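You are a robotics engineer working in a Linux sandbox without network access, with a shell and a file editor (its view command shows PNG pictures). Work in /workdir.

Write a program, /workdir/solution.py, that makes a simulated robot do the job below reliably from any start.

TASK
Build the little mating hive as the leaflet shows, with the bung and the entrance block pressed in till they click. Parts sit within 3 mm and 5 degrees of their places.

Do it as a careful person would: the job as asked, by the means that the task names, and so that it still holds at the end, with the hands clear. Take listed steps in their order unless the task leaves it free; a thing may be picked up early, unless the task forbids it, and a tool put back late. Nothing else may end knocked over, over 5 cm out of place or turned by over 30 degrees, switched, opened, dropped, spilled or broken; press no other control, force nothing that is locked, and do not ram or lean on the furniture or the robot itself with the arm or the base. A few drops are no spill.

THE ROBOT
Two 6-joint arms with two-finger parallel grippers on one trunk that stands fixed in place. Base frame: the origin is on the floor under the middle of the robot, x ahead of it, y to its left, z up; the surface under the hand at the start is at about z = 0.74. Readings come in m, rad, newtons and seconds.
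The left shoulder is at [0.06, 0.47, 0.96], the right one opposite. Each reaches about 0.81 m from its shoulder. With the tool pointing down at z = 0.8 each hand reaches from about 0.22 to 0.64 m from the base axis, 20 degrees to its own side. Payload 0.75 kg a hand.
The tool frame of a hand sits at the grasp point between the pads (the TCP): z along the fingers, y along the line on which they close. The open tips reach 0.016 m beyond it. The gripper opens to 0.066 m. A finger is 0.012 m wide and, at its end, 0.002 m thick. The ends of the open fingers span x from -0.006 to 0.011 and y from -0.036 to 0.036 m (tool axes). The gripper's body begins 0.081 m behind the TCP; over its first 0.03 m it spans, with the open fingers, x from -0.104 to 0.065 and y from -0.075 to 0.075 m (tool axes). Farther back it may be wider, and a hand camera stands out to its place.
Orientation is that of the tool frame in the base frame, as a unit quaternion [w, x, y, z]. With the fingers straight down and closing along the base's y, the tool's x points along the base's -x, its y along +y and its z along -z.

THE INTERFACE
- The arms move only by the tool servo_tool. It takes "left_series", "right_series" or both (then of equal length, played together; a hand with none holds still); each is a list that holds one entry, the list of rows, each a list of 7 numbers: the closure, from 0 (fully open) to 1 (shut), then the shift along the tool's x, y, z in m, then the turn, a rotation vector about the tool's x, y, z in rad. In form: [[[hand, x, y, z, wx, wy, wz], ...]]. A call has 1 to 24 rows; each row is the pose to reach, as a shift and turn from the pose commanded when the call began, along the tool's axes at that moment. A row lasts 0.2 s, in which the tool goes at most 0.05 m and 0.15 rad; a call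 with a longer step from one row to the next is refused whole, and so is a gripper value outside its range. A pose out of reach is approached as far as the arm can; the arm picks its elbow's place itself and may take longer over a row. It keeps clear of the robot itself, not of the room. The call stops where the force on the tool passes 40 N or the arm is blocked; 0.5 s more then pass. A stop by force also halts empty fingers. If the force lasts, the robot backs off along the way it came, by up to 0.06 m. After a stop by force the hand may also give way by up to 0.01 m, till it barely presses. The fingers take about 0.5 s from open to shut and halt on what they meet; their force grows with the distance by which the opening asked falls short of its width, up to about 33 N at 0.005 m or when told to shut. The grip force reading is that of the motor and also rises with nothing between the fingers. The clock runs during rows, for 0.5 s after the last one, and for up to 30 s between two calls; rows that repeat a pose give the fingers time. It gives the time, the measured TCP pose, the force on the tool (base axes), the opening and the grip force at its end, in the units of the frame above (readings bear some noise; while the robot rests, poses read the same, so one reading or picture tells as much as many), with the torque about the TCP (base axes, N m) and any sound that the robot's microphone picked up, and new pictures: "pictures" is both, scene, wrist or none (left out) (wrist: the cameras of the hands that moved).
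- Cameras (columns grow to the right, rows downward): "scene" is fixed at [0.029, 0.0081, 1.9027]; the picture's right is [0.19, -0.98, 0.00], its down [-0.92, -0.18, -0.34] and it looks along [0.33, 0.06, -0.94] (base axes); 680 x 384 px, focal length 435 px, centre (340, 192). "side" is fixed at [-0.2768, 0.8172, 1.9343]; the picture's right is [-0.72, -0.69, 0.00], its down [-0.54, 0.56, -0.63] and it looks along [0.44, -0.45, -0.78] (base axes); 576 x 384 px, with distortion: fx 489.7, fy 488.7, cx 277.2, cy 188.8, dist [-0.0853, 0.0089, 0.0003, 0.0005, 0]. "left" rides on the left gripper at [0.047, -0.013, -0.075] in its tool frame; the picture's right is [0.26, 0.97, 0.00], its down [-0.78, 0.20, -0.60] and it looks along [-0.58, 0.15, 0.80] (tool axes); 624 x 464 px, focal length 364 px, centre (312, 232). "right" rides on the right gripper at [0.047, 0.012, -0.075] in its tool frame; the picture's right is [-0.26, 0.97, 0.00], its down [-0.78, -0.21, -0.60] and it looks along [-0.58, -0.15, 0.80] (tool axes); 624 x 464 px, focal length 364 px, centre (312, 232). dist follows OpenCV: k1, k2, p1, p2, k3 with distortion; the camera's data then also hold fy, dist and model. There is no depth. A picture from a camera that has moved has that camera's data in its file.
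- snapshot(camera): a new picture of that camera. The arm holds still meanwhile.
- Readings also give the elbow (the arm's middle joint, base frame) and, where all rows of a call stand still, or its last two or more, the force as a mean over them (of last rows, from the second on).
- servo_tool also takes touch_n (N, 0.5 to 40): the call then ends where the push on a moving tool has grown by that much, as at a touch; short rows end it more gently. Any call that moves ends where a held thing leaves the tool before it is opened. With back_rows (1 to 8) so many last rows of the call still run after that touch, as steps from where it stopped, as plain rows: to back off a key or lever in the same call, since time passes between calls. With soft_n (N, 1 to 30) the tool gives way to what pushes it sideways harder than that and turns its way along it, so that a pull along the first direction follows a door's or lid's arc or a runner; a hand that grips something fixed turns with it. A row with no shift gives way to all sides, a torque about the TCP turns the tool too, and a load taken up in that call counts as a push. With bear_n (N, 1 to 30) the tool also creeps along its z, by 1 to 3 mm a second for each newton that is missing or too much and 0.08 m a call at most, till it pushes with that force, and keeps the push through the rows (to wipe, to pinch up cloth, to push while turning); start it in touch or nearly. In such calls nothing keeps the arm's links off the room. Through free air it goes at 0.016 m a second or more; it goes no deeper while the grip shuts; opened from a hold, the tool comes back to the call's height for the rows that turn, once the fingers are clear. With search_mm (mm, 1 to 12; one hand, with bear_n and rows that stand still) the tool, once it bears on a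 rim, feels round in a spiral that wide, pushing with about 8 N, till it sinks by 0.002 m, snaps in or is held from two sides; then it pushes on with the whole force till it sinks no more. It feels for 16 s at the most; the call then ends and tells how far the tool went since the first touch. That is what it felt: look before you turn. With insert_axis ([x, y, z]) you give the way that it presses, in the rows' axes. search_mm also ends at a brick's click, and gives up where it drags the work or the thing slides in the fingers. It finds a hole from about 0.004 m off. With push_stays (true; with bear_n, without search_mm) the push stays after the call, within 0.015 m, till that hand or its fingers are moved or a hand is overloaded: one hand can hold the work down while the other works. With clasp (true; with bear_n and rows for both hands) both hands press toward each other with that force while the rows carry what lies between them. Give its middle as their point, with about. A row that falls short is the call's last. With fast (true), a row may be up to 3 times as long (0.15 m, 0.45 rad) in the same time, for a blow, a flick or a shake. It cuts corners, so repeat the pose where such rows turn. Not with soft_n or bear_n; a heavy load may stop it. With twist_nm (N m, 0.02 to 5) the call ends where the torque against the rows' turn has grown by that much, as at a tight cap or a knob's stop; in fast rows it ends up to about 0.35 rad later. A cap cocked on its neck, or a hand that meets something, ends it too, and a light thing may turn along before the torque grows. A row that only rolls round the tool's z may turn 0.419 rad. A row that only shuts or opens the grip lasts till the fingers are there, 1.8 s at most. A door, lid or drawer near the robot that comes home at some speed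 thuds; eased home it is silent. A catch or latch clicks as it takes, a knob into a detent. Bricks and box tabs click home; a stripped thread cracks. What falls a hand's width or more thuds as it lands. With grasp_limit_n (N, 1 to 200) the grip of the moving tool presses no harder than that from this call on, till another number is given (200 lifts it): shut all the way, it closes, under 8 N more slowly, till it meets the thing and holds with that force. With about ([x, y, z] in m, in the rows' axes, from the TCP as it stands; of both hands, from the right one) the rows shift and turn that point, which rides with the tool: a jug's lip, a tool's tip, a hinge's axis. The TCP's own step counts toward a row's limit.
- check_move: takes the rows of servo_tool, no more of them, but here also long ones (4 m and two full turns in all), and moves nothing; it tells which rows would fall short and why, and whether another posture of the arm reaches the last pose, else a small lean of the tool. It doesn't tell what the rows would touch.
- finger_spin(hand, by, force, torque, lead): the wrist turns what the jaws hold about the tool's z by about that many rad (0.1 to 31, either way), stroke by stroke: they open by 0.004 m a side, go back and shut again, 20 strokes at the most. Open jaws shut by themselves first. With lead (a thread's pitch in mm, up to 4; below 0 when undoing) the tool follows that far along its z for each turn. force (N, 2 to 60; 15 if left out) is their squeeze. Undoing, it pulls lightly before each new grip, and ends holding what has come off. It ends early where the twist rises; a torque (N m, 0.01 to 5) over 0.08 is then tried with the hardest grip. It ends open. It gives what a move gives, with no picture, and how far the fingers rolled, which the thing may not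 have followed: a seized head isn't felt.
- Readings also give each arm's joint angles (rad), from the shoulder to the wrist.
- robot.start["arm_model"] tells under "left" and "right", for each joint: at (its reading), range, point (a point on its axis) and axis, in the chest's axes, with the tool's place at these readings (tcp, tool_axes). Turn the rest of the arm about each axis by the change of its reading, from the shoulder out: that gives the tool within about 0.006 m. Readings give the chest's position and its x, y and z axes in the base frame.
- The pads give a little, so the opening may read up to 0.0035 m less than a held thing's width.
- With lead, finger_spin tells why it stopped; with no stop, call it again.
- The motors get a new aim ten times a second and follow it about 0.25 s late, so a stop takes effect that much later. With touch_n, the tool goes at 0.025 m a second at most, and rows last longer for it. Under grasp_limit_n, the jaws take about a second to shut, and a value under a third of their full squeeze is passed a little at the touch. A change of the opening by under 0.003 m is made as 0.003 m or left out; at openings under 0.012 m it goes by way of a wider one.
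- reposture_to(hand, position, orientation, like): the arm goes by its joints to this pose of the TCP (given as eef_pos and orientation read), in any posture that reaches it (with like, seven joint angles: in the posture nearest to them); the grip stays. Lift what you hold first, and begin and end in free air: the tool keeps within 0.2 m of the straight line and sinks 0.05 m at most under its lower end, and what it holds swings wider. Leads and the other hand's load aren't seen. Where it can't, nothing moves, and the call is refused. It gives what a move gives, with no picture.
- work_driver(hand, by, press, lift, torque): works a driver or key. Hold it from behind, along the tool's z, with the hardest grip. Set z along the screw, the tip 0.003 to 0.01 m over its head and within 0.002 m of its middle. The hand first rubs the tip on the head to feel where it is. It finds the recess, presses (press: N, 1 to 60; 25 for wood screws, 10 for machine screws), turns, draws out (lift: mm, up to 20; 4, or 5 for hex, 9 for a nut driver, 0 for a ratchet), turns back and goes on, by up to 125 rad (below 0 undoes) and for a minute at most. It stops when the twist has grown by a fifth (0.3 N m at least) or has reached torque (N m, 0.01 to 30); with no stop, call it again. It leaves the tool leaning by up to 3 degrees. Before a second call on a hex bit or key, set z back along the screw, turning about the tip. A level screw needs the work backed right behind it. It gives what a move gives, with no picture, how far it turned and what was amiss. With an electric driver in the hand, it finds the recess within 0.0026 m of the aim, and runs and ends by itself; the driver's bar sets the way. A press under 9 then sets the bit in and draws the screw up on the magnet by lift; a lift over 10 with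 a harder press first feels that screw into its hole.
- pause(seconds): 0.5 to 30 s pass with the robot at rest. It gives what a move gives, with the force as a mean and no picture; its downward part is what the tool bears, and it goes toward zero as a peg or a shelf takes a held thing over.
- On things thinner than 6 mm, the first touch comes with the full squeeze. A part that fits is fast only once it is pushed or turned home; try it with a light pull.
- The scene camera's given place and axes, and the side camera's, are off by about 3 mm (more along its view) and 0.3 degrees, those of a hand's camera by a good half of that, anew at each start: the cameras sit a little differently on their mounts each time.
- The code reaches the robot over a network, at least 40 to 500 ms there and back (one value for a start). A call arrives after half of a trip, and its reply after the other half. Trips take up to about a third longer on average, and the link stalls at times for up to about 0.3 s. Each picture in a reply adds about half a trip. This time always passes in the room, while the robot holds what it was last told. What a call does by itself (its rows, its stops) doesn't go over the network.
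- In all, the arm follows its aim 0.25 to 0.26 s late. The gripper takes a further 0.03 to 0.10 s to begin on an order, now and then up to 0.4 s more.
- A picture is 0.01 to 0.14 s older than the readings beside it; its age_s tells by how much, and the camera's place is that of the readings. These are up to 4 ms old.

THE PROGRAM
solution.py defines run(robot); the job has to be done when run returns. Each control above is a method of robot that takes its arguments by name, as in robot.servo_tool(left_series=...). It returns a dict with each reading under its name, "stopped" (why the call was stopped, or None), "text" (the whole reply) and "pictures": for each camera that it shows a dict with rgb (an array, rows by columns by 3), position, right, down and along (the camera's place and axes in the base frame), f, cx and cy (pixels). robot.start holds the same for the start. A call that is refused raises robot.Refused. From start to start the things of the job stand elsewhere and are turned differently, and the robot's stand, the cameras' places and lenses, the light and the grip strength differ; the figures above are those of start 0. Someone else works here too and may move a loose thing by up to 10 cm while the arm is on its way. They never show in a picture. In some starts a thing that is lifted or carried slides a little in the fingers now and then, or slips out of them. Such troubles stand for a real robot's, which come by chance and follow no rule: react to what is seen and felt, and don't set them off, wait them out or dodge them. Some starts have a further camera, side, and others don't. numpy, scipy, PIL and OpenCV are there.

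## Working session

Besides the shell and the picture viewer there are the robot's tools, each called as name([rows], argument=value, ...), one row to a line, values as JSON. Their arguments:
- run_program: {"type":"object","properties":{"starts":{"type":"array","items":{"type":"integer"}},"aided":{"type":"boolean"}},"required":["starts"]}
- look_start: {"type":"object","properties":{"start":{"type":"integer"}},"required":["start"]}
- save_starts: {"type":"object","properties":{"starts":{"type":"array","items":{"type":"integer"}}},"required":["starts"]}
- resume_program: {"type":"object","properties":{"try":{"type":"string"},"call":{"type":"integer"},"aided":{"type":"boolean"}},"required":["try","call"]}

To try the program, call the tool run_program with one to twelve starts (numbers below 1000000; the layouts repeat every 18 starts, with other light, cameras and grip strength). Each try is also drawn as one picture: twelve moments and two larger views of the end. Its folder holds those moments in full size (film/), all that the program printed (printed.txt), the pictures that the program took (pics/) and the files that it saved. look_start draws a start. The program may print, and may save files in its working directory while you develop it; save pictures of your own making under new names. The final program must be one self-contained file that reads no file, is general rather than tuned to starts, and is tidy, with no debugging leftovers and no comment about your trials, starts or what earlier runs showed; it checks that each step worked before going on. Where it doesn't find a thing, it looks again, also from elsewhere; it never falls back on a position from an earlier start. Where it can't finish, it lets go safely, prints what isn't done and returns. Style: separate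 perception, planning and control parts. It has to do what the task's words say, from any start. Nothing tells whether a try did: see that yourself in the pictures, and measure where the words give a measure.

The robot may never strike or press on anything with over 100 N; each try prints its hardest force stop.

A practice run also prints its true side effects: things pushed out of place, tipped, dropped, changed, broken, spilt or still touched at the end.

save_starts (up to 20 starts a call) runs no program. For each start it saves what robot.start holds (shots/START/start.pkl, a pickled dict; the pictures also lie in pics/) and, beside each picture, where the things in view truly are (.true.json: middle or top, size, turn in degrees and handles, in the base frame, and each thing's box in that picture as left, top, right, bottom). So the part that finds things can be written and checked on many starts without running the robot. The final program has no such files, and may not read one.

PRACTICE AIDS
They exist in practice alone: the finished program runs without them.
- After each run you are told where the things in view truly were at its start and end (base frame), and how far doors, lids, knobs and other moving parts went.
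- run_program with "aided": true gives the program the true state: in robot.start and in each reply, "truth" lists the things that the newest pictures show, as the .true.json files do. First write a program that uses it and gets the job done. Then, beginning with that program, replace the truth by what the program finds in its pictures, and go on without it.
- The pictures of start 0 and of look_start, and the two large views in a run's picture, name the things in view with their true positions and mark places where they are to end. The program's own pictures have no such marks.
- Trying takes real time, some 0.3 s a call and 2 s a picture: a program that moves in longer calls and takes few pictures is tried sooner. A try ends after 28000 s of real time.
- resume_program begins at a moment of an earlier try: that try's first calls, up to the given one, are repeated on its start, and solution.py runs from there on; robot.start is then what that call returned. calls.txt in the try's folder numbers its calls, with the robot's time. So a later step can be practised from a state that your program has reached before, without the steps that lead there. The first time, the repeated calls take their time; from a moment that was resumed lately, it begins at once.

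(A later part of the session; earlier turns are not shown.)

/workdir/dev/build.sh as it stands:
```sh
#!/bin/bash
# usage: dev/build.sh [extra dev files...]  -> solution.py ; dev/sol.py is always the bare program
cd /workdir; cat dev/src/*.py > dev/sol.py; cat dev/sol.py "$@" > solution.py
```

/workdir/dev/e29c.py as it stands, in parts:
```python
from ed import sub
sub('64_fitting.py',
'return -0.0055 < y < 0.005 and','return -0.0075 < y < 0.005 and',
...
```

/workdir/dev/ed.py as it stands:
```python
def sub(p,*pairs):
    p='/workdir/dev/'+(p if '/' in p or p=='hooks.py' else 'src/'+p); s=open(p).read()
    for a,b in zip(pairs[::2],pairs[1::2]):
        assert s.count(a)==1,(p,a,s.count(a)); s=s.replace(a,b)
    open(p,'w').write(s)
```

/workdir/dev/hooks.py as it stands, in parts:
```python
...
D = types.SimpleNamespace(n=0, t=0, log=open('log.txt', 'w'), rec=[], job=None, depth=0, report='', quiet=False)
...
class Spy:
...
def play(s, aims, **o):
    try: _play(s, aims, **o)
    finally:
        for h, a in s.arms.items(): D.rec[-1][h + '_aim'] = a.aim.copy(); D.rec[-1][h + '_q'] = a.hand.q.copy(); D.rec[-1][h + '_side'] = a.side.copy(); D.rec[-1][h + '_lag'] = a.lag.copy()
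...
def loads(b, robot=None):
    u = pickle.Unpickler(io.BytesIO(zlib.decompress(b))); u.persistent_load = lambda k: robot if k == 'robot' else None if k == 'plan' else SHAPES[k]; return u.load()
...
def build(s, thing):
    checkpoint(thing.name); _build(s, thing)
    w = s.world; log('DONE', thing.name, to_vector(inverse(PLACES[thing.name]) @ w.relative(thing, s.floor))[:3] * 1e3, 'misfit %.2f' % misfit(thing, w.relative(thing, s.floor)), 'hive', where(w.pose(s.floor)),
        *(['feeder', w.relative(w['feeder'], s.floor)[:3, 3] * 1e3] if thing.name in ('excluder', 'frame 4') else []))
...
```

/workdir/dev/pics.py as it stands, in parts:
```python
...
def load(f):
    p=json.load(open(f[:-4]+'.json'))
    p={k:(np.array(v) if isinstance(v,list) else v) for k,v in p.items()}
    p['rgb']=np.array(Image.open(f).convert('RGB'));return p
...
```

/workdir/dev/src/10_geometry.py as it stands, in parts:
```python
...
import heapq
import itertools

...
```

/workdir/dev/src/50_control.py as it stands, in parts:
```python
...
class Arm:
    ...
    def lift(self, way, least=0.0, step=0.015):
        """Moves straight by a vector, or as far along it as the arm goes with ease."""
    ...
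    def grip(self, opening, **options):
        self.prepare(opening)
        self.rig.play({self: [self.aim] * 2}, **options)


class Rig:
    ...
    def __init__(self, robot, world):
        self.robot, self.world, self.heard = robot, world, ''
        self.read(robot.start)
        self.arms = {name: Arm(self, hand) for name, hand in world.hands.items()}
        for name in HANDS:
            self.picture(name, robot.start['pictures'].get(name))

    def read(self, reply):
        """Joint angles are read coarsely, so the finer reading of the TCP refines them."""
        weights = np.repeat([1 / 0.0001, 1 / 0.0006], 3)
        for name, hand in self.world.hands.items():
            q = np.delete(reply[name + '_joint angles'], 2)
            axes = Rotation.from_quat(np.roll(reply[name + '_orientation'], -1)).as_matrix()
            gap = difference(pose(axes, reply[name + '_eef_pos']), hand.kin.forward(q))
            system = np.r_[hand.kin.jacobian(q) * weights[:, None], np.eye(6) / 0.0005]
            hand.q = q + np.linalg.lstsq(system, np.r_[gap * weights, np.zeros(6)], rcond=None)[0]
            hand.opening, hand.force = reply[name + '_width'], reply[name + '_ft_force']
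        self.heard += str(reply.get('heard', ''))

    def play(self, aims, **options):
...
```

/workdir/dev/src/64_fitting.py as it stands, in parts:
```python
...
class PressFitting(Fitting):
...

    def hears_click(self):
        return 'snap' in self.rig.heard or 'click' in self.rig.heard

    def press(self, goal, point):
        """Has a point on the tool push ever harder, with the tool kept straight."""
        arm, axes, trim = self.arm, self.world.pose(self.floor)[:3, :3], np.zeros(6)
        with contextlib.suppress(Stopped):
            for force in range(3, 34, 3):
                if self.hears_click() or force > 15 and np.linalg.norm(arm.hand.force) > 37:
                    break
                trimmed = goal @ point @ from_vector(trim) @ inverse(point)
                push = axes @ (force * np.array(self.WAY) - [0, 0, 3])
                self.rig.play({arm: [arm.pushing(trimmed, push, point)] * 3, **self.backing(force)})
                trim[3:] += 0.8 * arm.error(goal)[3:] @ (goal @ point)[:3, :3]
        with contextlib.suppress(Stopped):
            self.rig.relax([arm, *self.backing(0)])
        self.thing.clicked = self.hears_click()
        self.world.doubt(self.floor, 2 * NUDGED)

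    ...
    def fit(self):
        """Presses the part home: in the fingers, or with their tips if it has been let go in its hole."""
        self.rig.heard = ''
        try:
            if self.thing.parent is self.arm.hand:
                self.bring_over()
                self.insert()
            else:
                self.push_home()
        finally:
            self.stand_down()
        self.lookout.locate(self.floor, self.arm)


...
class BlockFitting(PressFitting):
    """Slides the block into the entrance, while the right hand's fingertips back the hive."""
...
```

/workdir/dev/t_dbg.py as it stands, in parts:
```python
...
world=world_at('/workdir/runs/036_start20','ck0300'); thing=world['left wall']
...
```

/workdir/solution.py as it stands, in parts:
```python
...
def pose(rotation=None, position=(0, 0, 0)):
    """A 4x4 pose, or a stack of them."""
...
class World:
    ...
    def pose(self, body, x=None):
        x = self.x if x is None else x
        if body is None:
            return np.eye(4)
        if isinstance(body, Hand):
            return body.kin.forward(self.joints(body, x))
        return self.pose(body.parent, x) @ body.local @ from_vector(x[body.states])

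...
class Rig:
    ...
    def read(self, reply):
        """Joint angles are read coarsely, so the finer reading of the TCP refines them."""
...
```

```bash
cd /workdir; cat > dev/t_pop.py <<'EOF'
import pickle,glob,sys,numpy as np
np.set_printoptions(suppress=True,linewidth=200,precision=1)
from scipy.spatial.transform import Rotation as Ro
def show(run):
    rec=pickle.load(open(f'runs/{run}/rec.pkl','rb'))
    k=[i for i,c in enumerate(rec) if 'snap' in str(c.get('heard'))][0]
    print(run)
    c0=rec[k]
    for c in rec[k-2:k+4]:
        d=(np.array(c['left_eef_pos'])-c0['left_eef_pos'])*1e3
        e=(np.array(c['right_eef_pos'])-c0['right_eef_pos'])*1e3
        r=(Ro.from_quat(np.roll(c['left_orientation'],-1))*Ro.from_quat(np.roll(c0['left_orientation'],-1)).inv()).as_rotvec()*1e3
        print(' ',c['n'],c['moved'],'L',d,'rot',r,'F',np.array(c['left_ft_force']),'T',np.round(c['left_wrist_torque'],2).tolist(),'w',c['left_width'],'| R',e,np.array(c['right_ft_force']),c.get('heard') or '')
for r in sys.argv[1:]: show(r)
EOF
python dev/t_pop.py 054_start91 051_start77 030_start50 030_start46 029_start39 029_start37 054_start90 054_start92 054_start93; sed -n 345,356p runs/054_start91/calls.txt | cut -c1-300
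```

```text
054_start91
  347 ['left', 'right'] L [0.5 0.7 0.1] rot [-1.7 -1.1  1.8] F [ 2.  16.5  0. ] T [0.23, -0.01, -0.2] w 0.0468 | R [-0.2 -0.1 -0.8] [ -2.2 -18.   -0.5] 
  348 ['left', 'right'] L [0.1 0.8 0. ] rot [2.4 5.2 7.4] F [-1.6 20.7 -3.6] T [0.36, -0.25, 0.13] w 0.0468 | R [-0.3  0.  -0.3] [ -2.4 -20.9  -0.1] 
  349 ['left', 'right'] L [0. 0. 0.] rot [0. 0. 0.] F [ 4.3 22.4 -4. ] T [0.15, 0.18, -0.38] w 0.0469 | R [0. 0. 0.] [  0.8 -19.4   0. ] snap
  350 ['left', 'right'] L [ 0.   0.6 -0.2] rot [-1.6 -1.9 -0.9] F [ 8.2 -1.2 -4.5] T [-0.11, 0.2, -0.15] w 0.0468 | R [ 0.8 -0.5  0.2] [-2.6  0.3 -1.7] pop
  351 ['right'] L [-0.4  0.6 -0.2] rot [-1.3 -1.4  0.4] F [ 7.4 -0.7 -3.8] T [0.01, 0.06, -0.16] w 0.0468 | R [  1.6 -20.7  27.4] [12.6 17.6 -9.4] 
  352 ['left'] L [-0.5  0.7 -0.1] rot [-1.3 -1.4  0.4] F [ 9.5 -4.5 -7.9] T [0.07, -0.05, 0.11] w 0.0468 | R [  1.5 -21.   27.4] [ 11.3  16.6 -10.7] 
051_start77
  305 ['left', 'right'] L [-1.   1.3 -0.4] rot [ 2.5  2.8 -2.3] F [-11.4  14.6   3. ] T [0.31, -0.03, 0.21] w 0.0468 | R [-0.7  0.2 -0.5] [  3.3 -11.   -2.1] 
  306 ['left', 'right'] L [-1.1  1.1 -0.4] rot [4.4 7.7 2.2] F [-14.8  18.8   3.9] T [-0.03, 0.11, 0.09] w 0.0468 | R [-0.8  0.2 -0.5] [  0.1 -17.8  -1.9] 
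  307 ['left', 'right'] L [0. 0. 0.] rot [0. 0. 0.] F [-8.8 20.7  5.1] T [0.08, 0.65, -0.38] w 0.0468 | R [0. 0. 0.] [  7.6 -13.2  -2.9] snap
  308 ['left', 'right'] L [-0.3  0.8 -0.3] rot [3.6 3.  2.4] F [-2.1 -0.2 -1.7] T [0.27, -0.13, 0.12] w 0.0468 | R [ 1.4 -1.   0.1] [ 0.2 -2.  -1.4] pop
  309 ['right'] L [-0.2  0.7 -0.2] rot [2.  4.  1.9] F [-1.4 -0.9 -0.8] T [0.23, -0.09, 0.13] w 0.0468 | R [  7.6 -19.2  30.3] [ 14.7  16.3 -10.6] 
  310 ['left'] L [-0.1  0.7 -0.1] rot [ 2.1  3.2 -0.7] F [-0.6  1.  -2.1] T [0.21, -0.07, 0.08] w 0.0468 | R [  7.5 -19.4  30.5] [ 13.8  14.9 -10.4] 
030_start50
  305 ['left', 'right'] L [ 0.2  0.7 -0.4] rot [ 2.6 -4.1 -0.4] F [-3.9 14.7  3.6] T [0.21, 0.0, -0.08] w 0.0468 | R [ 0.2  0.  -0.7] [  3.8 -12.    0.3] 
  306 ['left', 'right'] L [ 0.   0.4 -0.4] rot [ 1.9 -0.6  1.5] F [-12.2  18.2   4.1] T [0.41, -0.07, 0.23] w 0.0468 | R [ 0.3  0.  -0.6] [ -0.2 -18.5   2.5] 
  307 ['left', 'right'] L [0. 0. 0.] rot [0. 0. 0.] F [-12.5  19.9   4.8] T [0.39, -0.08, 0.26] w 0.0468 | R [0. 0. 0.] [  1.5 -19.2   1.2] snap
  308 ['left', 'right'] L [ 0.1  0.4 -0.3] rot [-0.1  0.8  2.7] F [ 1.2  0.5 -3.1] T [0.03, -0.03, -0.03] w 0.0468 | R [-0.3 -1.4 -2. ] [ 9.1 10.1 -3.3] pop
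  309 ['right'] L [ 0.1  0.3 -0.2] rot [-0.1  0.8  2.7] F [ 2.9  0.  -1.6] T [0.02, -0.02, -0.08] w 0.0468 | R [  1.4 -23.3  17.9] [ 15.   17.1 -11.4] 
  310 ['left'] L [ 0.2  0.2 -0.1] rot [ 1.9 -0.6  1.5] F [ 1.4  0.1 -0.4] T [0.13, 0.01, -0.04] w 0.0468 | R [  1.4 -24.4  18.1] [ 13.4  17.1 -11. ] 
030_start46
  400 ['left', 'right'] L [-0.9  0.5 -0.3] rot [ 2.9  5.4 -1.6] F [-6.6 24.9  2.9] T [-0.08, 0.14, 0.35] w 0.0468 | R [ 0.2  0.1 -0.1] [ 8.9 -9.  -1.3] 
  401 ['left', 'right'] L [-0.8  0.4 -0.3] rot [ 2.9  5.4 -1.6] F [-2.8 24.4  0.4] T [0.06, 0.25, 0.26] w 0.0468 | R [0.1 0.1 0. ] [ -1.1 -18.5  -0.2] 
  402 ['left', 'right'] L [0. 0. 0.] rot [0. 0. 0.] F [ 1.7 24.   1.1] T [0.16, 0.26, 0.19] w 0.0468 | R [0. 0. 0.] [  4.3 -18.2  -0.3] snap
  403 ['left', 'right'] L [0.3 0.5 0. ] rot [0. 0. 0.] F [ 5.8 -5.6 -5.4] T [0.05, 0.04, 0.0] w 0.0468 | R [-0.1 -0.5 -0.5] [ 5.2  6.8 -1.4] pop
  404 ['right'] L [0.1 0.5 0.1] rot [0. 0. 0.] F [ 4.4 -3.1 -5.3] T [0.09, -0.11, 0.02] w 0.0468 | R [ -4.  -23.1  23. ] [10.9 13.5 -9.4] 
  405 ['left'] L [ 0.1  0.5 -0.1] rot [0. 0. 0.] F [ 4.7 -1.8 -4.9] T [0.07, -0.03, 0.0] w 0.0468 | R [ -4.1 -23.5  23. ] [ 10.5  13.1 -10. ] 
029_start39
  391 ['left', 'right'] L [ 0.   0.7 -0.4] rot [ 2.8 -5.2 -8.8] F [-2.2 15.7  4.1] T [0.14, 0.03, -0.4] w 0.0469 | R [-2.8 -0.7 -2.6] [ 2.1 -9.8  1.1] 
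  392 ['left', 'right'] L [-0.1  0.6 -0.4] rot [ 2.9 -3.4 -2. ] F [ 3.4 17.9 -1.1] T [-0.1, 0.29, -0.39] w 0.0469 | R [-2.4 -0.7 -2.4] [ -4.5 -25.1   4. ] 
  393 ['left', 'right'] L [0. 0. 0.] rot [0. 0. 0.] F [ 3.4 18.4  0.6] T [0.19, 0.05, -0.4] w 0.0469 | R [0. 0. 0.] [ 8.1 -8.3  0.7] snap
  394 ['left', 'right'] L [-0.3  1.8 -0.5] rot [5.6 4.6 6.3] F [ 1.8 -1.  -6.8] T [0.08, -0.4, 0.22] w 0.0469 | R [ 2.3 -0.7  1.9] [-13.9 -18.7   6.4] pop
  395 ['right'] L [-0.4  1.9 -0.4] rot [8.  4.2 5.1] F [ 2.4 -0.4 -6.3] T [0.14, -0.18, 0.19] w 0.0469 | R [  0.4 -21.5  20.6] [14.4 17.3 -9.5] 
  396 ['left'] L [-0.7  2.1 -0.4] rot [8.2 8.  8.5] F [-0.4 -3.2 -5.9] T [-0.04, -0.31, 0.23] w 0.0469 | R [  0.7 -21.9  21.1] [13.  17.4 -9.2] 
029_start37
  288 ['left', 'right'] L [ 0.2  0.8 -0.2] rot [ 1.5 -2.7  5.5] F [-7.7 14.5  1.5] T [0.33, -0.12, 0.16] w 0.0468 | R [ 0.2 -0.1  0.1] [10.5 -5.1 -2. ] 
  289 ['left', 'right'] L [ 0.   0.5 -0.3] rot [ 1.9 -0.7  1.5] F [-10.1  15.4   1.7] T [0.52, -0.2, 0.33] w 0.0468 | R [-0.7 -0.4 -1. ] [  3.4 -14.6  -0.6] 
  290 ['left', 'right'] L [0. 0. 0.] rot [0. 0. 0.] F [-10.6  19.7   0.8] T [0.63, -0.15, 0.24] w 0.0468 | R [0. 0. 0.] [  5.8 -16.7  -0.4] snap
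  291 ['left', 'right'] L [0.1 0.3 0. ] rot [1.4 2.  0.8] F [ 1.8  1.7 -0.1] T [0.01, 0.06, -0.13] w 0.0468 | R [ 0.2 -0.3 -0.2] [-1.7 -1.7  0.2] pop
  292 ['right'] L [0.2 0.5 0. ] rot [-1.7  1.8  2.2] F [ 2.   0.8 -0.1] T [0.05, -0.03, -0.09] w 0.0468 | R [  1.6 -20.5  20.6] [ 14.5  17.1 -10. ] 
  293 ['left'] L [0.1 0.5 0. ] rot [-0.1  0.8  2.7] F [ 2.  -0.3 -0.9] T [0.15, -0.04, 0.01] w 0.0468 | R [  1.5 -20.8  20.6] [ 13.2  15.2 -10.3] 
054_start90
  292 ['left', 'right'] L [-0.3  0.8 -0.6] rot [1.4 0.4 5.8] F [-9.4 14.4  0.8] T [0.33, -0.21, 0.31] w 0.0468 | R [ 0.5  0.  -0.5] [  2.5 -11.   -1.4] 
  293 ['left', 'right'] L [-0.4  0.6 -0.6] rot [2.1 1.6 4.4] F [-11.1  19.    1.6] T [0.12, 0.03, 0.21] w 0.0468 | R [ 0.  -0.2 -0.7] [ -4.1 -21.4   0. ] 
  294 ['left', 'right'] L [0. 0. 0.] rot [0. 0. 0.] F [-10.1  20.9   0.5] T [0.26, -0.16, 0.2] w 0.0468 | R [0. 0. 0.] [ 12.1 -10.   -1.8] snap
  295 ['left', 'right'] L [0.5 0.  0.4] rot [-0.8 -5.5 -2.7] F [2.2 2.3 0.3] T [-0.12, 0.32, -0.32] w 0.0468 | R [ 1.1 -1.2 -0.3] [ 1.   2.1 -2.7] 
  296 ['right'] L [0.5 0.  0.4] rot [-0.8 -5.5 -2.7] F [1.6 2.3 0.2] T [-0.18, 0.26, -0.31] w 0.0468 | R [  6.5 -20.7  27.1] [15.5 17.5 -9.2] 
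  297 ['left'] L [ 0.9 -0.4  0.6] rot [ -4.  -11.   -4.4] F [1.  2.9 0.3] T [-0.07, 0.26, -0.27] w 0.0468 | R [  6.4 -20.9  27.2] [ 14.2  16.8 -10.1] 
054_start92
  334 ['left', 'right'] L [ 0.5  0.5 -0.2] rot [-2.7 -9.1 -5.1] F [-1.6  6.3 -0.7] T [0.57, -0.26, 0.16] w 0.0467 | R [ 1.  -0.5 -0.6] [12.8  5.  -3.6] 
  335 ['left', 'right'] L [ 0.2  0.5 -0.3] rot [-0.9 -4.2  1.1] F [-8.2 10.5 -0.6] T [0.39, -0.28, 0.3] w 0.0467 | R [ 0.1 -0.4 -0.5] [ 1.9 -8.1 -1.9] 
  336 ['left', 'right'] L [0. 0. 0.] rot [0. 0. 0.] F [-9.4 13.  -1.7] T [0.48, -0.33, 0.4] w 0.0467 | R [0. 0. 0.] [ 4.4 -7.2 -2.4] snap
  337 ['left', 'right'] L [ 0.5 -0.3  0.2] rot [-4.1  0.1 -3.2] F [-0.4 -1.3 -5. ] T [0.3, -0.27, 0.27] w 0.0467 | R [ 0.7 -0.5  0.8] [-12.2 -12.4   1.4] 
  338 ['right'] L [ 0.5 -0.4  0.3] rot [-4.1  0.1 -3.2] F [-1.5  0.5 -4.2] T [0.25, -0.24, 0.19] w 0.0467 | R [  5.2 -20.   28.1] [14.8 16.5 -8.9] 
  339 ['left'] L [ 0.2 -0.2  0.2] rot [-3.   2.4 -0.8] F [-2.3 -0.9 -4. ] T [0.32, -0.29, 0.27] w 0.0467 | R [  5.1 -20.2  28.1] [14.7 15.5 -9.7] 
054_start93
  321 ['left', 'right'] L [0.1 1.3 0.1] rot [ 0.1 -1.3 -5.5] F [-0.8  8.   1.8] T [-0.06, 0.22, -0.13] w 0.047 | R [ 0.7 -0.1  0.1] [10.5  6.5 -5.2] 
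  322 ['left', 'right'] L [0.2 1.1 0. ] rot [ 1.5 -2.7 -5.1] F [-0.9 10.6  2.1] T [0.14, 0.08, -0.08] w 0.047 | R [ 0.2 -0.1 -0.3] [ 5.9 -2.6 -5.3] 
  323 ['left', 'right'] L [0. 0. 0.] rot [0. 0. 0.] F [ 0.6 13.5  0.1] T [-0.21, 0.28, -0.06] w 0.047 | R [0. 0. 0.] [ -0.1 -10.1  -3.8] snap
  324 ['left', 'right'] L [0.2 0.3 0.2] rot [-1.7 -1.7 -1.1] F [ 1.6 -1.1 -2.9] T [0.13, -0.18, 0.05] w 0.047 | R [-0.1 -0.5 -0.2] [-5.5 -5.9  0.2] 
  325 ['right'] L [0.1 0.3 0.2] rot [-1.7 -1.7 -1.1] F [ 0.9  0.7 -2.6] T [0.02, -0.04, 0.09] w 0.047 | R [  0.2 -21.3  27.4] [13.3 16.4 -8.3] 
  326 ['left'] L [-0.1  0.6  0.2] rot [-0.1  0.7  2.7] F [-1.5  0.7 -3.2] T [0.05, -0.2, 0.17] w 0.047 | R [  0.1 -21.5  27.3] [ 12.3  17.1 -10. ] 
345 674.6 s servo_tool
346 676.1 s servo_tool
347 677.6 s servo_tool
348 679.2 s servo_tool
349 680.7 s servo_tool
350 681.9 s servo_tool
351 684.1 s servo_tool
352 685.3 s servo_tool
353 687.7 s servo_tool
354 689.8 s servo_tool
355 693.8 s servo_tool
356 697.6 s servo_tool
```

```bash
cd /workdir; cat dev/src/62_handling.py; sed -n 150,200p dev/hooks.py; cat dev/mk.sh
```

```text
class Unseen(Trouble):
    """The fingers hold a part, but the cameras cannot tell how."""


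class Handling:
    """Takes parts up, passes them on and sets them down."""

    def __init__(self, rig, lookout):
        self.rig, self.world, self.lookout = rig, rig.world, lookout

    def reach(self, arm, thing, tool, opening, look):
        """Brings the open fingers round a thing, checking on it from just above."""
        back = shift(z=-0.045)
        arm.prepare(opening)
        arm.travel(arm.solve(self.world.pose(thing) @ tool @ back))
        for _ in range(3):
            look()
            off = np.linalg.norm(arm.error(self.world.pose(thing) @ tool @ back)[:3])
            if off > 0.03:
                raise Trouble(f'the {thing.name} has moved')
            if off < 0.005:
                break
            arm.straight(self.world.pose(thing) @ tool @ back)
        goal = self.world.pose(thing) @ tool
        arm.straight(goal @ shift(z=-0.03), 0.01)
        arm.settle(goal @ shift(z=-0.03), 0.0015, tries=2)
        arm.straight(goal, 0.01)
        arm.settle(goal, 0.0015, tries=2)
        if arm.is_pressing:
            self.rig.relax([arm])
        if np.linalg.norm(arm.error(goal)[:3]) > 0.007:
            raise Trouble(f'the fingers do not get round the {thing.name}')

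    def reach_down(self, arm, thing, tool):
        """Reaches for a thing that stands on the table or on another."""
        def look():
            if not self.lookout.confirm(thing, [self.rig.picture(arm.hand.name)]):
                raise Trouble(f'the {thing.name} is not under the hand')

        self.reach(arm, thing, tool, GRIPS[thing.kind].opening, look)

    @staticmethod
    def shut_on(arm, thing, width, askew=False, limit=200):
        """Shuts the fingers and checks that they hold the width expected."""
        arm.grip(0, grasp_limit_n=limit)
        thing.was_missed = not width - 0.0045 < arm.hand.opening < width + (0.016 if askew else 0.003)
        if thing.was_missed:
            raise Trouble(f'the fingers have missed the {thing.name}')
        thing.grip_width = width

    def take_hold(self, arm, thing, grip, width, askew=False, limit=200):
        """Shuts the fingers and takes the thing to be held in the given grip."""
        self.shut_on(arm, thing, width, askew, limit)
        off = to_vector(inverse(grip @ PAD) @ self.world.relative(arm.hand, thing) @ PAD) * [1, 0, 1, 0, 1, 0]
        pad = grip @ PAD @ from_vector(off)
        self.world.put(thing, arm.hand, PAD @ inverse(pad), GRIPPED * (2 if askew else 1), pad)

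    def loosen(self, thing, share):
        """Allows for a held part having moved in the fingers."""
        self.world.doubt(thing, GRIPPED * share, self.world.relative(thing.parent, thing) @ PAD)

    @staticmethod
    def has_slipped(thing):
        return thing.parent.opening < 0.0015

    def check_held(self, thing, pictures):
        """Finds how a part sits in the fingers now. Unless it is plainly as before, other poses are tried too."""
        world, hand = self.world, thing.parent
        if self.has_slipped(thing):
            raise Trouble(f'the {thing.name} has slipped from the fingers')
        held, spread = world.relative(thing, hand), GRIPPED * [3, 1, 3, 1.5, 3, 1.5]
        swung = PAD @ turn(1, np.array([0, -0.15, 0.15, -0.35, 0.35])) @ inverse(PAD) @ held
        moved = np.r_[swung, shift(*-0.009 * world.pose(hand)[2, :3]) @ swung[:3]]
        slid = slid_guesses(thing.shape, inverse(held), hand.opening)
        has_stayed = hand.opening > thing.grip_width - 0.0045

        def search(guesses, **options):
            return world.search([thing], pictures, hand, guesses, spread, inverse(held) @ PAD, **options)

        for unanimous in (True, False)[:len(pictures)] if has_stayed else ():
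            fit = functools.partial(world.fit, [thing], pictures, unanimous=unanimous)
            if fit(0.86) or search(moved, unanimous=unanimous, beating=1.2 * fit(keep=False) + 2) or fit():
                return
        if search(slid, unanimous=True):
            thing.grip_width = hand.opening + 0.001
        elif not (has_stayed and world.fit([thing], pictures, 0.6)):
            raise Unseen(f'the {thing.name} is not seen in the fingers')

    def ease_out(self, arm, thing, tool, grip):
        """Lifts a part with the hand tipped: the grip stays light till the part has swung into line."""
        at, slotted, clear = self.world.pose(thing), thing.parent is self.world['rack'], arm.pose[2, 3] + 0.026
        self.take_hold(arm, thing, grip, GRIPS[thing.kind].width, askew=True, limit=10)
        if slotted:
            pad, wrist = (grip @ PAD)[:3, 3], arm.kin.HAND + PAD[2, 3]
            foot, lean = shift(*pad[:2]), to_vector(tool @ inverse(grip)) * [0, 0, 0, 1, 1, 1]
            leaning = shift(z=0.012) @ foot @ from_vector(lean * wrist / (wrist + pad[2])) @ inverse(foot)
            arm.straight(at @ leaning @ grip, 0.003, free=False)
        arm.lift((0.016 if slotted else 0.028) * self.world.pose(thing)[:3, 2], 0.004, 0.008)
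        for _ in range(2):
            if arm.pose[2, 3] < clear - 0.003:
                arm.lift([0, 0, clear + 0.002 - arm.pose[2, 3]], step=0.008)
        arm.grip(0, grasp_limit_n=200)

    def pick(self, arm, thing, number, tool):
        """Lifts a part clear of its support, in the grip of this number."""
        world, grip = self.world, GRIPS[thing.kind].tools[number]
        self.reach_down(arm, thing, tool)
        rise = 0.03 if thing.parent is None else 0.14 if thing.parent.kind == 'floor' else 0.11
        if thing.parent is world['rack']:
            for wall in set(world.riders(thing.parent)) - {thing}:
                world.doubt(wall, JOLTED)
        if np.allclose(tool, grip):
            self.take_hold(arm, thing, grip, GRIPS[thing.kind].width)
            arm.lift([0, 0, 0.028], 0.015, 0.008)
        else:
            self.ease_out(arm, thing, tool, grip)
        arm.lift((rise - 0.028) * world.pose(thing)[:3, 2])
        self.check_held(thing, [self.rig.picture(arm.hand.name)])

    def scoop_up(self, arm, thing, number, tool, opening):
        """Lifts a part that lies anyhow, in the one of any grips that has this number."""
        grips, name, in_hive = any_grips(thing.kind), arm.hand.name, thing.parent is self.world['floor']
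        thing.scooped_at.append(self.world.pose(thing) @ tool)
        self.reach(arm, thing, tool, opening, lambda: self.world.fit([thing], [self.rig.picture(name)]))
        self.take_hold(arm, thing, grips.tools[number], grips.widths[number], askew=True)
        arm.lift([0, 0, 0.03], 0.015, 0.005)
        arm.lift([0, 0, 0.11 if in_hive else 0.09], step=0.01)
        self.loosen(thing, 2)
        self.check_held(thing, [self.rig.picture(name)])

    def let_go(self, arm, thing, support, at, spread, gap=0.012):
        """Opens the fingers, leaves the thing on its support, and draws back."""
        self.world.put(thing, support, at, spread)
        with contextlib.suppress(Stopped):
            self.rig.relax([arm])
        arm.grip(thing.grip_width + gap)
        arm.lift(-0.05 * arm.pose[:3, 2], 0.03)

    def set_down(self, arm, thing, at):
        """Stands a held part on the table."""
        def tool(rise):
            return shift(z=rise) @ at @ self.world.relative(arm.hand, thing)

        arm.travel(arm.solve(tool(0.035)))
        with contextlib.suppress(Unseen):
            self.check_held(thing, [self.rig.picture(arm.hand.name)])
        with contextlib.suppress(Stopped):
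            arm.straight(tool(0.008), 0.01)
            arm.straight(tool(-0.003), 0.005, free=False)
        now = self.world.pose(thing)
        self.let_go(arm, thing, None, shift(*now[:2, 3], at[2, 3]) @ turn(2, yaw_of(now)), 0.5 * LYING)

    def free_and_holding(self, thing):
        return sorted(self.rig.arms.values(), key=lambda arm: arm.hand is thing.parent)

    def hold_out(self, thing):
        """Takes a part to where the other hand can get at it, and returns the number of that hand's grip."""
        taker, giver = self.free_and_holding(thing)
        at, number = plan_meeting(self.world, thing)
        posture = giver.solve(at @ self.world.relative(giver.hand, thing))
        self.make_way(taker, giver, posture)
        giver.travel(posture)
        self.loosen(thing, 0.5)
        return number

    def pass_on(self, thing):
        """One hand gives the part that it holds to the other, which first has a good look if the grip is in doubt."""
        def look():
            self.check_held(thing, [self.rig.picture(name) for name in HANDS])

        grips, (taker, giver) = any_grips(thing.kind), self.free_and_holding(thing)
        if thing.was_missed or not is_usual_grip(self.world, thing):
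            self.hold_out(thing)
            at, thinnest = self.world.pose(thing), np.ptp(thing.shape.bounds, axis=1).argmin()
            self.lookout.view(taker, apply(at, thing.shape.corners), 0.26, 0.7, face=at[:3, thinnest])
            self.loosen(thing, 2)
            look()
        number, given = self.hold_out(thing), thing.grip_width
        self.reach(taker, thing, grips.tools[number], grips.widths[number] + 0.014, look)
        self.take_hold(taker, thing, grips.tools[number], grips.widths[number])
        self.loosen(thing, 1)
        giver.grip(given + 0.024)
        giver.lift(-0.06 * giver.pose[:3, 2], 0.03)

    def make_way(self, arm, mover, posture):
        """Draws an arm back if the other one needs its place."""
        room = Room(self.world, arm.hand)
        room.add_arm(mover.hand, posture, mover.hand.opening)
        for thing in self.world.riders(mover.hand):
            room.add(thing, mover.kin.forward(posture) @ self.world.relative(thing, mover.hand))
        if room.clearance(arm.q)[0] < 0.04:
            arm.travel(READY)

    def get_clear(self, arm):
        """Takes a hand away from whatever it was at, and notes if it has lost its part."""
        world = self.world
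        for thing in world.riders(arm.hand):
            arm.grip(0, grasp_limit_n=200)
            if self.has_slipped(thing):
                world.forget(thing)
            else:
                self.loosen(thing, 1)
                foot = apply(world.pose(thing), thing.shape.skin)[:, 2].min()
                rise = plan_rise(world, arm.hand, max(TABLE + 0.155 - foot, 0.01))
                return arm.lift([0, 0, rise + 0.001], step=0.01)
        arm.grip(arm.hand.opening + 0.01)
        room = Room(world, arm.hand)
        if room.clearance(arm.q)[0] < 0.02:
            arm.lift(plan_retreat(room, arm.pose))


def gdesc(thing, n):
    g = any_grips(thing.kind); p = g.tools[n] @ PAD; return 'no %d/%d pad %s z %s y %s w %.0f' % (n, len(g.usual.tools), np.round(p[:3, 3] * 1e3), np.round(p[:3, 2], 1), np.round(p[:3, 1], 1), g.widths[n] * 1e3)
_pr = plan_rescue
def plan_rescue(w, thing, hands):
    r = hand, n, tool, op = _pr(w, thing, hands); at = w.pose(thing) @ thing.shape.middle
    log('RESCUE', thing.name, 'mid', at[:3, 3] * 1e3, 'up', at[2, :3] * 100, hand.name, gdesc(thing, n), 'slant %.0f open %.0f' % (np.degrees(to_vector(inverse(any_grips(thing.kind).tools[n]) @ tool)[3]), op * 1e3)); return r
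_pm = plan_meeting
def plan_meeting(w, thing):
    at, n = _pm(w, thing); log('MEET', gdesc(thing, n), 'at', at[:3, 3] * 1e3, 'up', at[2, :3] * 100); return at, n
_wh = is_well_held
def is_well_held(w, thing):
    r = _wh(w, thing); left = w.hands['left']
    if thing.parent is left:
        g, held, floor = GRIPS[thing.kind], w.relative(left, thing), w.pose(w['floor']); off = difference(held @ PAD, g.tools[g.nearest(held)] @ PAD)
        log('WELL' if r else 'NOT WELL', thing.name, 'off %.1f %.2f' % (np.linalg.norm(off[:3]) * 1e3, np.linalg.norm(off[3:])), 'gap %.1f' % (crowding_gaps(thing.name, held) * 1e3),
            'cost %.1f' % (effort(left.kin, floor @ places_of(thing) @ held, GATES[thing.kind][0] + 0.02).min() - fitting_costs(left.kin, thing, floor).min()))
    return r
_mt = Lookout.measure_table
def measure_table(s, survey): _mt(s, survey); log('EDGES %.3f %.3f' % (s.world.front_edge, s.world.left_edge))
Lookout.measure_table = measure_table
_pp = plan_parking
def plan_parking(w, hand, thing, way):
    try: r = _pp(w, hand, thing, way)
    except Trouble as e: log('!! NOPARK', thing.name); raise
    log('PARK', hand.name, thing.name, where(w.pose(thing)), '->', where(r[-1])); return r
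RESUME = None
_run = run
def run(robot):
    spy = Spy(robot)
    try:
        if RESUME:
            cks = [(*loads(base64.b64decode(b), spy), stop) for b, stop in RESUME]
            D.n, job, tag, STOP = min(cks, key=lambda c: sum(np.abs(h.q - np.delete(robot.start[n + '_joint angles'], 2)).sum() for n, h in c[1].world.hands.items()))
            for n, h in job.world.hands.items():
                if 'lens' not in vars(h): h.lens = Lens(robot.snapshot(camera=n)['pictures'][n])
            D.job = job; job.rig.read(robot.start); job.plan = Floorplan(job.world)
            if globals().get('PATCH'): PATCH(job)
            for t in job.world.things.values():
                for k, v in vars(Thing(t.name, t.kind, t.states)).items(): vars(t).setdefault(k, v)
                if isinstance(t.parent, Hand) and t.grip_width is None: t.grip_width = GRIPS[t.kind].width
            for a in job.rig.arms.values():
                if 'aim_known' not in vars(a): a.start_afresh()
            try:
                if tag == 'recover': job.recover(False)
                if not job.station_cost and tag == 'floor' or not job.station_cost and tag == 'recover': job.attempt(job.bring_floor)
                for _ in range(17):
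                    if job.to_do() and job.to_do()[0].name != STOP: job.attempt(job.build, job.to_do()[0])
            except Trouble as e: print('Stopping', e)
            job.finish()
        else:
            init = Job.__init__
#!/bin/bash
# usage: dev/mk.sh [runs/X/ckNNNN.pkl[:STOP name] ...]  -> solution.py with hooks; the checkpoint nearest to robot.start is resumed
cd /workdir; dev/build.sh dev/hooks.py
if [ -n "$1" ]; then echo "RESUME = []" >> solution.py; fi
for a in "$@"; do f="${a%%:*}"; s=""; [[ "$a" == *:* ]] && s="${a#*:}"; echo "RESUME.append(('$(base64 -w0 $f)', '$s'))" >> solution.py; done
python -m py_compile solution.py
```

```bash
cd /workdir
head -20 dev/src/10_geometry.py; grep -n "heard\|clicked\|hears_click" dev/src/*.py; cat > dev/e_pop.py <<'EOF'
from ed import sub
sub('50_control.py',
"""        self.robot, self.world, self.heard = robot, world, ''
""", """        self.robot, self.world, self.last_pressed = robot, world, None
""",
"""        self.heard += str(reply.get('heard', ''))
""", """        self.listen(str(reply.get('heard', '')))

    def listen(self, sounds):
        \"\"\"A push fit clicks as it goes home, and pops if it comes apart again.\"\"\"
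        for sound in re.findall('click|snap|pop', sounds) if self.last_pressed else ():
            self.last_pressed.clicked = sound != 'pop'
""")
sub('64_fitting.py',
"""    def hears_click(self):
        return 'snap' in self.rig.heard or 'click' in self.rig.heard

""", "",
"if self.hears_click() or force > 15", "if self.thing.clicked or force > 15",
"""        self.thing.clicked = self.hears_click()
""", "",
"        self.rig.heard = ''\n", "        self.rig.last_pressed = self.thing\n")
EOF
cd dev; python e_pop.py; sed -i 's/^import itertools$/import itertools\nimport re/' src/10_geometry.py; head -20 src/10_geometry.py; ls ../runs/051_start77/ck*; grep -n CHECKPOINT ../runs/051_start77/log.txt | head -8
```

```text
"""Builds the little mating hive with two soft arms and their cameras.

The hive floor is drawn to a station near the left arm, which fits every part
in the leaflet's order. The right arm hands it what it cannot reach, watches
each fit from the side and backs the hive while the entrance block is pressed.
A part that gets away is looked for, taken up however it lies, and passed from
hand to hand till it is held as its place asks.

Parts of this file: geometry, models, perception, planning, control, the job.
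Lengths are metres, except in the shape tables, which are millimetres.
"""
import contextlib
import functools
import heapq
import itertools

import cv2
import numpy as np
from scipy.spatial.transform import Rotation

dev/src/30_perception.py:9:        self.clicked = self.was_missed = False
dev/src/50_control.py:151:        self.robot, self.world, self.heard = robot, world, ''
dev/src/50_control.py:167:        self.heard += str(reply.get('heard', ''))
dev/src/64_fitting.py:177:    def hears_click(self):
dev/src/64_fitting.py:178:        return 'snap' in self.rig.heard or 'click' in self.rig.heard
dev/src/64_fitting.py:185:                if self.hears_click() or force > 15 and np.linalg.norm(arm.hand.force) > 37:
dev/src/64_fitting.py:193:        self.thing.clicked = self.hears_click()
dev/src/64_fitting.py:201:            if self.thing.clicked:
dev/src/64_fitting.py:226:        world.put(thing, self.floor, self.place if thing.clicked else world.relative(thing, self.floor), 2 * SEATED)
dev/src/64_fitting.py:231:        if thing.parent is self.arm.hand and (thing.clicked or self.has_entered()):
dev/src/64_fitting.py:232:            at = self.place if thing.clicked else self.world.relative(thing, self.floor)
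dev/src/64_fitting.py:238:        self.rig.heard = ''
dev/src/66_job.py:18:            return thing.clicked and thing.parent is self.floor
"""Builds the little mating hive with two soft arms and their cameras.

The hive floor is drawn to a station near the left arm, which fits every part
in the leaflet's order. The right arm hands it what it cannot reach, watches
each fit from the side and backs the hive while the entrance block is pressed.
A part that gets away is looked for, taken up however it lies, and passed from
hand to hand till it is held as its place asks.

Parts of this file: geometry, models, perception, planning, control, the job.
Lengths are metres, except in the shape tables, which are millimetres.
"""
import contextlib
import functools
import heapq
import itertools
import re

import cv2
import numpy as np
from scipy.spatial.transform import Rotation
../runs/051_start77/ck0022.pkl
../runs/051_start77/ck0077.pkl
../runs/051_start77/ck0140.pkl
../runs/051_start77/ck0184.pkl
../runs/051_start77/ck0226.pkl
../runs/051_start77/ck0269.pkl
../runs/051_start77/ck0316.pkl
../runs/051_start77/ck0380.pkl
../runs/051_start77/ck0437.pkl
../runs/051_start77/ck0498.pkl
../runs/051_start77/ck0559.pkl
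../runs/051_start77/ck0625.pkl
../runs/051_start77/ck0688.pkl
../runs/051_start77/ck0722.pkl
../runs/051_start77/ck0766.pkl
../runs/051_start77/ck0817.pkl
22:22 64s  CHECKPOINT floor
69:77 177s  CHECKPOINT back wall
112:140 265s  CHECKPOINT left wall
145:184 341s  CHECKPOINT right wall
187:226 409s  CHECKPOINT front wall
215:269 478s  CHECKPOINT block
246:316 567s  CHECKPOINT feeder
291:380 646s  CHECKPOINT excluder
```

```bash
cd /workdir; sed -i "s/D.job = job; job.rig.read(robot.start)/vars(job.rig).setdefault('last_pressed', None); D.job = job; job.rig.read(robot.start)/" dev/hooks.py; dev/mk.sh 'runs/054_start91/ck0297.pkl:feeder' 'runs/051_start77/ck0269.pkl:feeder'
```

```text
(no output)
```

resume_program(try="054_start91", call=297)

```text
start 91: the program ran to its end; ended at 716 s after 63 calls; force stops 0; side effects: none; picture: runs/055_start91/film.png
truly, at the start (base frame, m): hive floor middle [0.479, 0.13, 0.81], turned -115.0 degrees; blue back wall middle [0.591, 0.481, 0.798], turned -84.0 degrees; white end wall middle [0.476, 0.537, 0.798], turned -84.0 degrees; white end wall middle [0.491, 0.402, 0.798], turned -84.0 degrees; yellow front wall middle [0.543, 0.476, 0.798], turned -84.0 degrees; green feeder middle [0.29, 0.137, 0.788], turned -25.0 degrees; white queen excluder middle [0.252, -0.309, 0.801], turned -96.0 degrees; small comb frame middle [0.272, -0.122, 0.805], turned -96.0 degrees; small comb frame middle [0.267, -0.169, 0.805], turned -96.0 degrees; small comb frame middle [0.262, -0.216, 0.805], turned -96.0 degrees; small comb frame middle [0.257, -0.262, 0.805], turned -96.0 degrees; crown board middle [0.306, 0.462, 0.751], turned -74.0 degrees; red hive roof middle [0.494, -0.193, 0.763],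 turned 177.0 degrees; red entrance block middle [0.219, 0.242, 0.748], turned -69.0 degrees; feed hole bung middle [0.296, 0.255, 0.751], turned 28.0 degrees; comb holder middle [0.262, -0.216, 0.788], turned -96.0 degrees
truly, at the end (base frame, m): hive floor middle [0.366, 0.198, 0.81], turned -175.0 degrees; blue back wall middle [0.371, 0.129, 0.806], turned -175.0 degrees; white end wall middle [0.473, 0.194, 0.806], turned -84.0 degrees; white end wall middle [0.261, 0.174, 0.806], turned -85.0 degrees; yellow front wall middle [0.361, 0.238, 0.806], turned -174.0 degrees; green feeder middle [0.236, 0.04, 0.788], turned 180.0 degrees; white queen excluder middle [0.252, -0.309, 0.801], turned -96.0 degrees; small comb frame middle [0.272, -0.122, 0.805], turned -96.0 degrees; small comb frame middle [0.267, -0.169, 0.805], turned -96.0 degrees; small comb frame middle [0.262, -0.216, 0.805], turned -96.0 degrees; small comb frame middle [0.257, -0.262, 0.805], turned -96.0 degrees; crown board middle [0.306, 0.462, 0.751], turned -74.0 degrees; red hive roof middle [0.494, -0.193, 0.763], turned 177.0 degrees; red entrance block middle [0.36, 0.25, 0.764], turned -174.0 degrees; feed hole bung middle [0.421, 0.64, 0.751], turned -71.0 degrees
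Not done: feeder, excluder, frame 1, frame 2, frame 3, frame 4, crown, bung, roof.
```

```bash
cd /workdir; grep -v " fit \|s-" runs/055_start91/log.txt | cut -c1-260 | tail -30
```

```text
297 0s  CHECKPOINT block
297 0s  build block
298 0s   glance bung 0.75 ~9/165, roof 0.82 ~0/-0
298 0s   sight block left
302 597s   pick left block
310 618s    close err [ 0.1 -0.4  0.3  3.8  1.8  3.9] lean 32 pad [ 0. -9.  9.] q [-94  52 213  69  87  59] width 46.8
313 621s   WELL block off 1.3 0.00 gap 0.8 cost -0.6
315 629s   set_brace
323 644s   offset [  4.8 -34.8  25.8   4.   -4.2  -3.7]
323 644s   WELL block off 1.3 0.01 gap 0.9 cost -0.6
323 644s   start_in
325 647s    offset [ -0.7 -15.2   2.3   1.5  -8.2  -1. ]
332 656s    offset [-2.6 -7.7 -4.  -1.5 -1.6 10.4]
335 660s    offset [ -1.5 -15.6   5.6   3.4   0.5   3.7]
342 670s    offset [-0.9 -1.  -4.3 -3.3 -7.2  8.4]
348 680s   !! ['heard: snap']
349 681s   press 0.2 [ -5 -11] | 1.1 [-8  5] | 1.1 [-10   7] | 1.3 [-15  17] | 1.1 [-17  21] | 1.9 [-21  25]snap | 2.0 [ 0 -2]
353 689s   sight floor left
357 702s  DONE block [ 0.3  0.6 -0. ] misfit 0.25 hive 371 184 -174
360 716s  END cpu 8 ['feeder', 'excluder', 'frame 1', 'frame 2', 'frame 3', 'frame 4', 'crown', 'bung', 'roof']
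360 716s  CHECKPOINT end
```

```bash
cd /workdir; cat > dev/s_pop.py <<'EOF'

def run(robot):
    spy = Spy(robot)
    D.n, job, tag = loads(base64.b64decode(CK), spy); D.job = job
    rig = job.rig; rig.last_pressed = None; rig.read(robot.start)
    L, R = job.left, job.right
    A = {n: np.array(v) for n, v in AIMS.items()}
    L.aim, R.aim = A[LAST]; L.closure = R.closure = 1.0
    axes = job.world.pose(job.floor)[:3, :3]
    p0 = np.array(robot.start['left_eef_pos'])
    def tell(what):
        c = D.rec[-1]
        print(what, (np.array(c['left_eef_pos']) - p0) @ axes * 1e3, np.array(c['left_ft_force']) @ axes, np.array(c['right_ft_force']) @ axes, c.get('heard') or '')
        return c.get('heard') or ''
    def go(a, what, rows=3):
        rig.play({L: [a[0]] * rows, R: [a[1]] * rows}); return tell(what)
    def relax():
        rig.relax([L, R]); return tell('relax')
    first = min(A)
    if MODE == 'more':
        go(2 * A[LAST] - A[LAST - 1], 'more')
    if MODE == 'slow':
        for n in range(LAST - 1, first - 1, -1): go(A[n], 'back %d' % n)
    h = relax()
    for k in range(3):
        if 'pop' not in ''.join(str(c.get('heard')) for c in D.rec[-(LAST - first + 1 if MODE == 'slow' and k == 0 else 1):]): break
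        for n in range(first, LAST + 4):
            if 'snap' in go(A[n] if n <= LAST else A[LAST] + (n - LAST) * (A[LAST] - A[LAST - 1]), 'press %d' % n): break
        relax()
    rig.play({R: [R.aim] * 5}); tell('wait')
EOF
cat > dev/mkpop.sh <<'EOF'
#!/bin/bash
# RUN CK FIRST LAST MODE
cd /workdir; dev/build.sh dev/hooks.py dev/s_pop.py
python - "$@" >> solution.py <<'P'
import sys,pickle,base64
run,ck,a,b,mode=sys.argv[1:]
rec=pickle.load(open(f'runs/{run}/rec.pkl','rb'))
print('AIMS =',{c['n']:[c['left_aim'].tolist(),c['right_aim'].tolist()] for c in rec if int(a)<=c['n']<=int(b)})
print(f'LAST = {b}; MODE = {mode!r}')
print('CK =',repr(base64.b64encode(open(f'runs/{run}/{ck}.pkl','rb').read()).decode()))
P
python -m py_compile solution.py
EOF
chmod +x dev/mkpop.sh; dev/mkpop.sh 054_start91 ck0358 343 349 plain
```

```text
(no output)
```

resume_program(try="054_start91", call=349)

```text
start 91: the program ran to its end; ended at 713 s after 21 calls; force stops 0; side effects: nuc front is still touched; nuc back is still touched; nuc door is still touched; picture: runs/056_start91/film.png
truly, at the start (base frame, m): hive floor middle [0.479, 0.13, 0.81], turned -115.0 degrees; blue back wall middle [0.591, 0.481, 0.798], turned -84.0 degrees; white end wall middle [0.476, 0.537, 0.798], turned -84.0 degrees; white end wall middle [0.491, 0.402, 0.798], turned -84.0 degrees; yellow front wall middle [0.543, 0.476, 0.798], turned -84.0 degrees; green feeder middle [0.29, 0.137, 0.788], turned -25.0 degrees; white queen excluder middle [0.252, -0.309, 0.801], turned -96.0 degrees; small comb frame middle [0.272, -0.122, 0.805], turned -96.0 degrees; small comb frame middle [0.267, -0.169, 0.805], turned -96.0 degrees; small comb frame middle [0.262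, -0.216, 0.805], turned -96.0 degrees; small comb frame middle [0.257, -0.262, 0.805], turned -96.0 degrees; crown board middle [0.306, 0.462, 0.751], turned -74.0 degrees; red hive roof middle [0.494, -0.193, 0.763], turned 177.0 degrees; red entrance block middle [0.219, 0.242, 0.748], turned -69.0 degrees; feed hole bung middle [0.296, 0.255, 0.751], turned 28.0 degrees; comb holder middle [0.262, -0.216, 0.788], turned -96.0 degrees
truly, at the end (base frame, m): hive floor middle [0.366, 0.199, 0.81], turned -174.0 degrees; blue back wall middle [0.373, 0.129, 0.806], turned -174.0 degrees; white end wall middle [0.474, 0.194, 0.806], turned -84.0 degrees; white end wall middle [0.261, 0.174, 0.806], turned -84.0 degrees; yellow front wall middle [0.362, 0.238, 0.806], turned -174.0 degrees; green feeder middle [0.236, 0.04, 0.788], turned 180.0 degrees; white queen excluder middle [0.252, -0.309, 0.801], turned -96.0 degrees; small comb frame middle [0.272, -0.122, 0.805], turned -96.0 degrees; small comb frame middle [0.267, -0.169, 0.805], turned -96.0 degrees; small comb frame middle [0.262, -0.216, 0.805], turned -96.0 degrees; small comb frame middle [0.257, -0.262, 0.805], turned -96.0 degrees; crown board middle [0.306, 0.462, 0.751], turned -74.0 degrees; red hive roof middle [0.494, -0.193, 0.763], turned 177.0 degrees; red entrance block middle [0.361, 0.25, 0.765], turned -174.0 degrees; feed hole bung middle [0.421, 0.64, 0.751], turned -71.0 degrees; board holder middle [0.536, 0.475, 0.751], turned -84.0 degrees
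relax [-0.6 -0.5  0.3] [-8.4  0.6 -3.5] [-4.9 -1.8 -2.3] pop
press 343 [ 1.1 -0.7  0. ] [-1.5  0.6 -3.5] [-9.9 -6.7 -6.1] 
press 344 [ 1.4 -0.5  0. ] [-6.9 -4.3 -3.1] [-0.6  5.3 -4.1] 
press 345 [ 1.3 -0.4  0.1] [-0.3 -9.2 -1.5] [-8.4  1.  -4.7] 
press 346 [ 1.2 -0.3  0.1] [  2.1 -15.5   0. ] [ 5.7 15.6 -1.9] 
press 347 [ 1.3 -0.3  0.2] [  3.3 -16.1  -1.5] [-2.6 12.  -2. ] snap
relax [-1.  -0.7  0.8] [-2.2  0.4  0.4] [-10.  -10.3  -3.2] pop
press 343 [ 1.3 -0.9  0. ] [ 1.3 -2.3 -0.9] [-12.2 -10.2  -5.6] 
press 344 [ 1.2 -0.5  0.1] [-2.3 -6.   1.3] [-10.6  -5.5   1. ] 
press 345 [0.3 0.1 0. ] [-6.4 -7.6 -0. ] [-7.5  0.4 -1.9] 
press 346 [0.4 0.2 0. ] [ -3.9 -10.2  -4.1] [ 5.4 16.4  0.3] 
press 347 [ 1.2 -0.  -0.1] [  1.3 -13.6  -5.1] [ 9.1 22.2  0.8] 
press 348 [1.3 0.5 0.3] [ -2.8 -15.9  -2.6] [11.  25.9  0.6] snap
relax [0.9 0.  0.4] [-8.5  3.6 -5.6] [13.8 17.   3.1] pop
press 343 [ 1.5 -0.9  0.3] [-8.9  0.3 -4. ] [ 6.2 12.   0.8] 
press 344 [ 1.5 -0.7  0.4] [-6.9 -7.  -0.1] [11.2 19.8  3. ] 
press 345 [ 1.  -0.6  0.4] [-7.7 -8.3 -2.6] [ 1.  12.1  0.9] 
press 346 [ 1.6 -0.8  0.2] [  5.1 -14.6  -0.7] [ 0.6 13.4 -0.3] 
press 347 [ 1.6 -0.1  0.3] [  5.  -17.4  -2.2] [ 3.  18.7 -0.8] snap
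relax [ 1.2 -0.   0.5] [ 1.6 -1.4  0.4] [ 0.8  1.7 -2.7] 
wait [ 1.1 -0.   0.5] [ 1.8 -2.2  0.5] [ 0.5  2.4 -1. ]
```

```bash
cd /workdir; python - <<'EOF'
s=open('dev/s_pop.py').read()
s=s.replace("    h = relax()\n","""    if MODE.startswith('open'):
        go(A[first + int(MODE[4:])], 'ease')
        L.grip(0.0478 + 0.007); tell('open')
        relax()
        L.lift(-0.05 * L.pose[:3, 2], 0.03); tell('lift')
        R.lift(axes @ BlockFitting.STAND_OFF[:3, 3], step=0.01); tell('unbrace')
        return
    h = relax()
""")
open('dev/s_pop.py','w').write(s)
EOF
dev/mkpop.sh 054_start91 ck0358 343 349 open1
```

```text
(no output)
```

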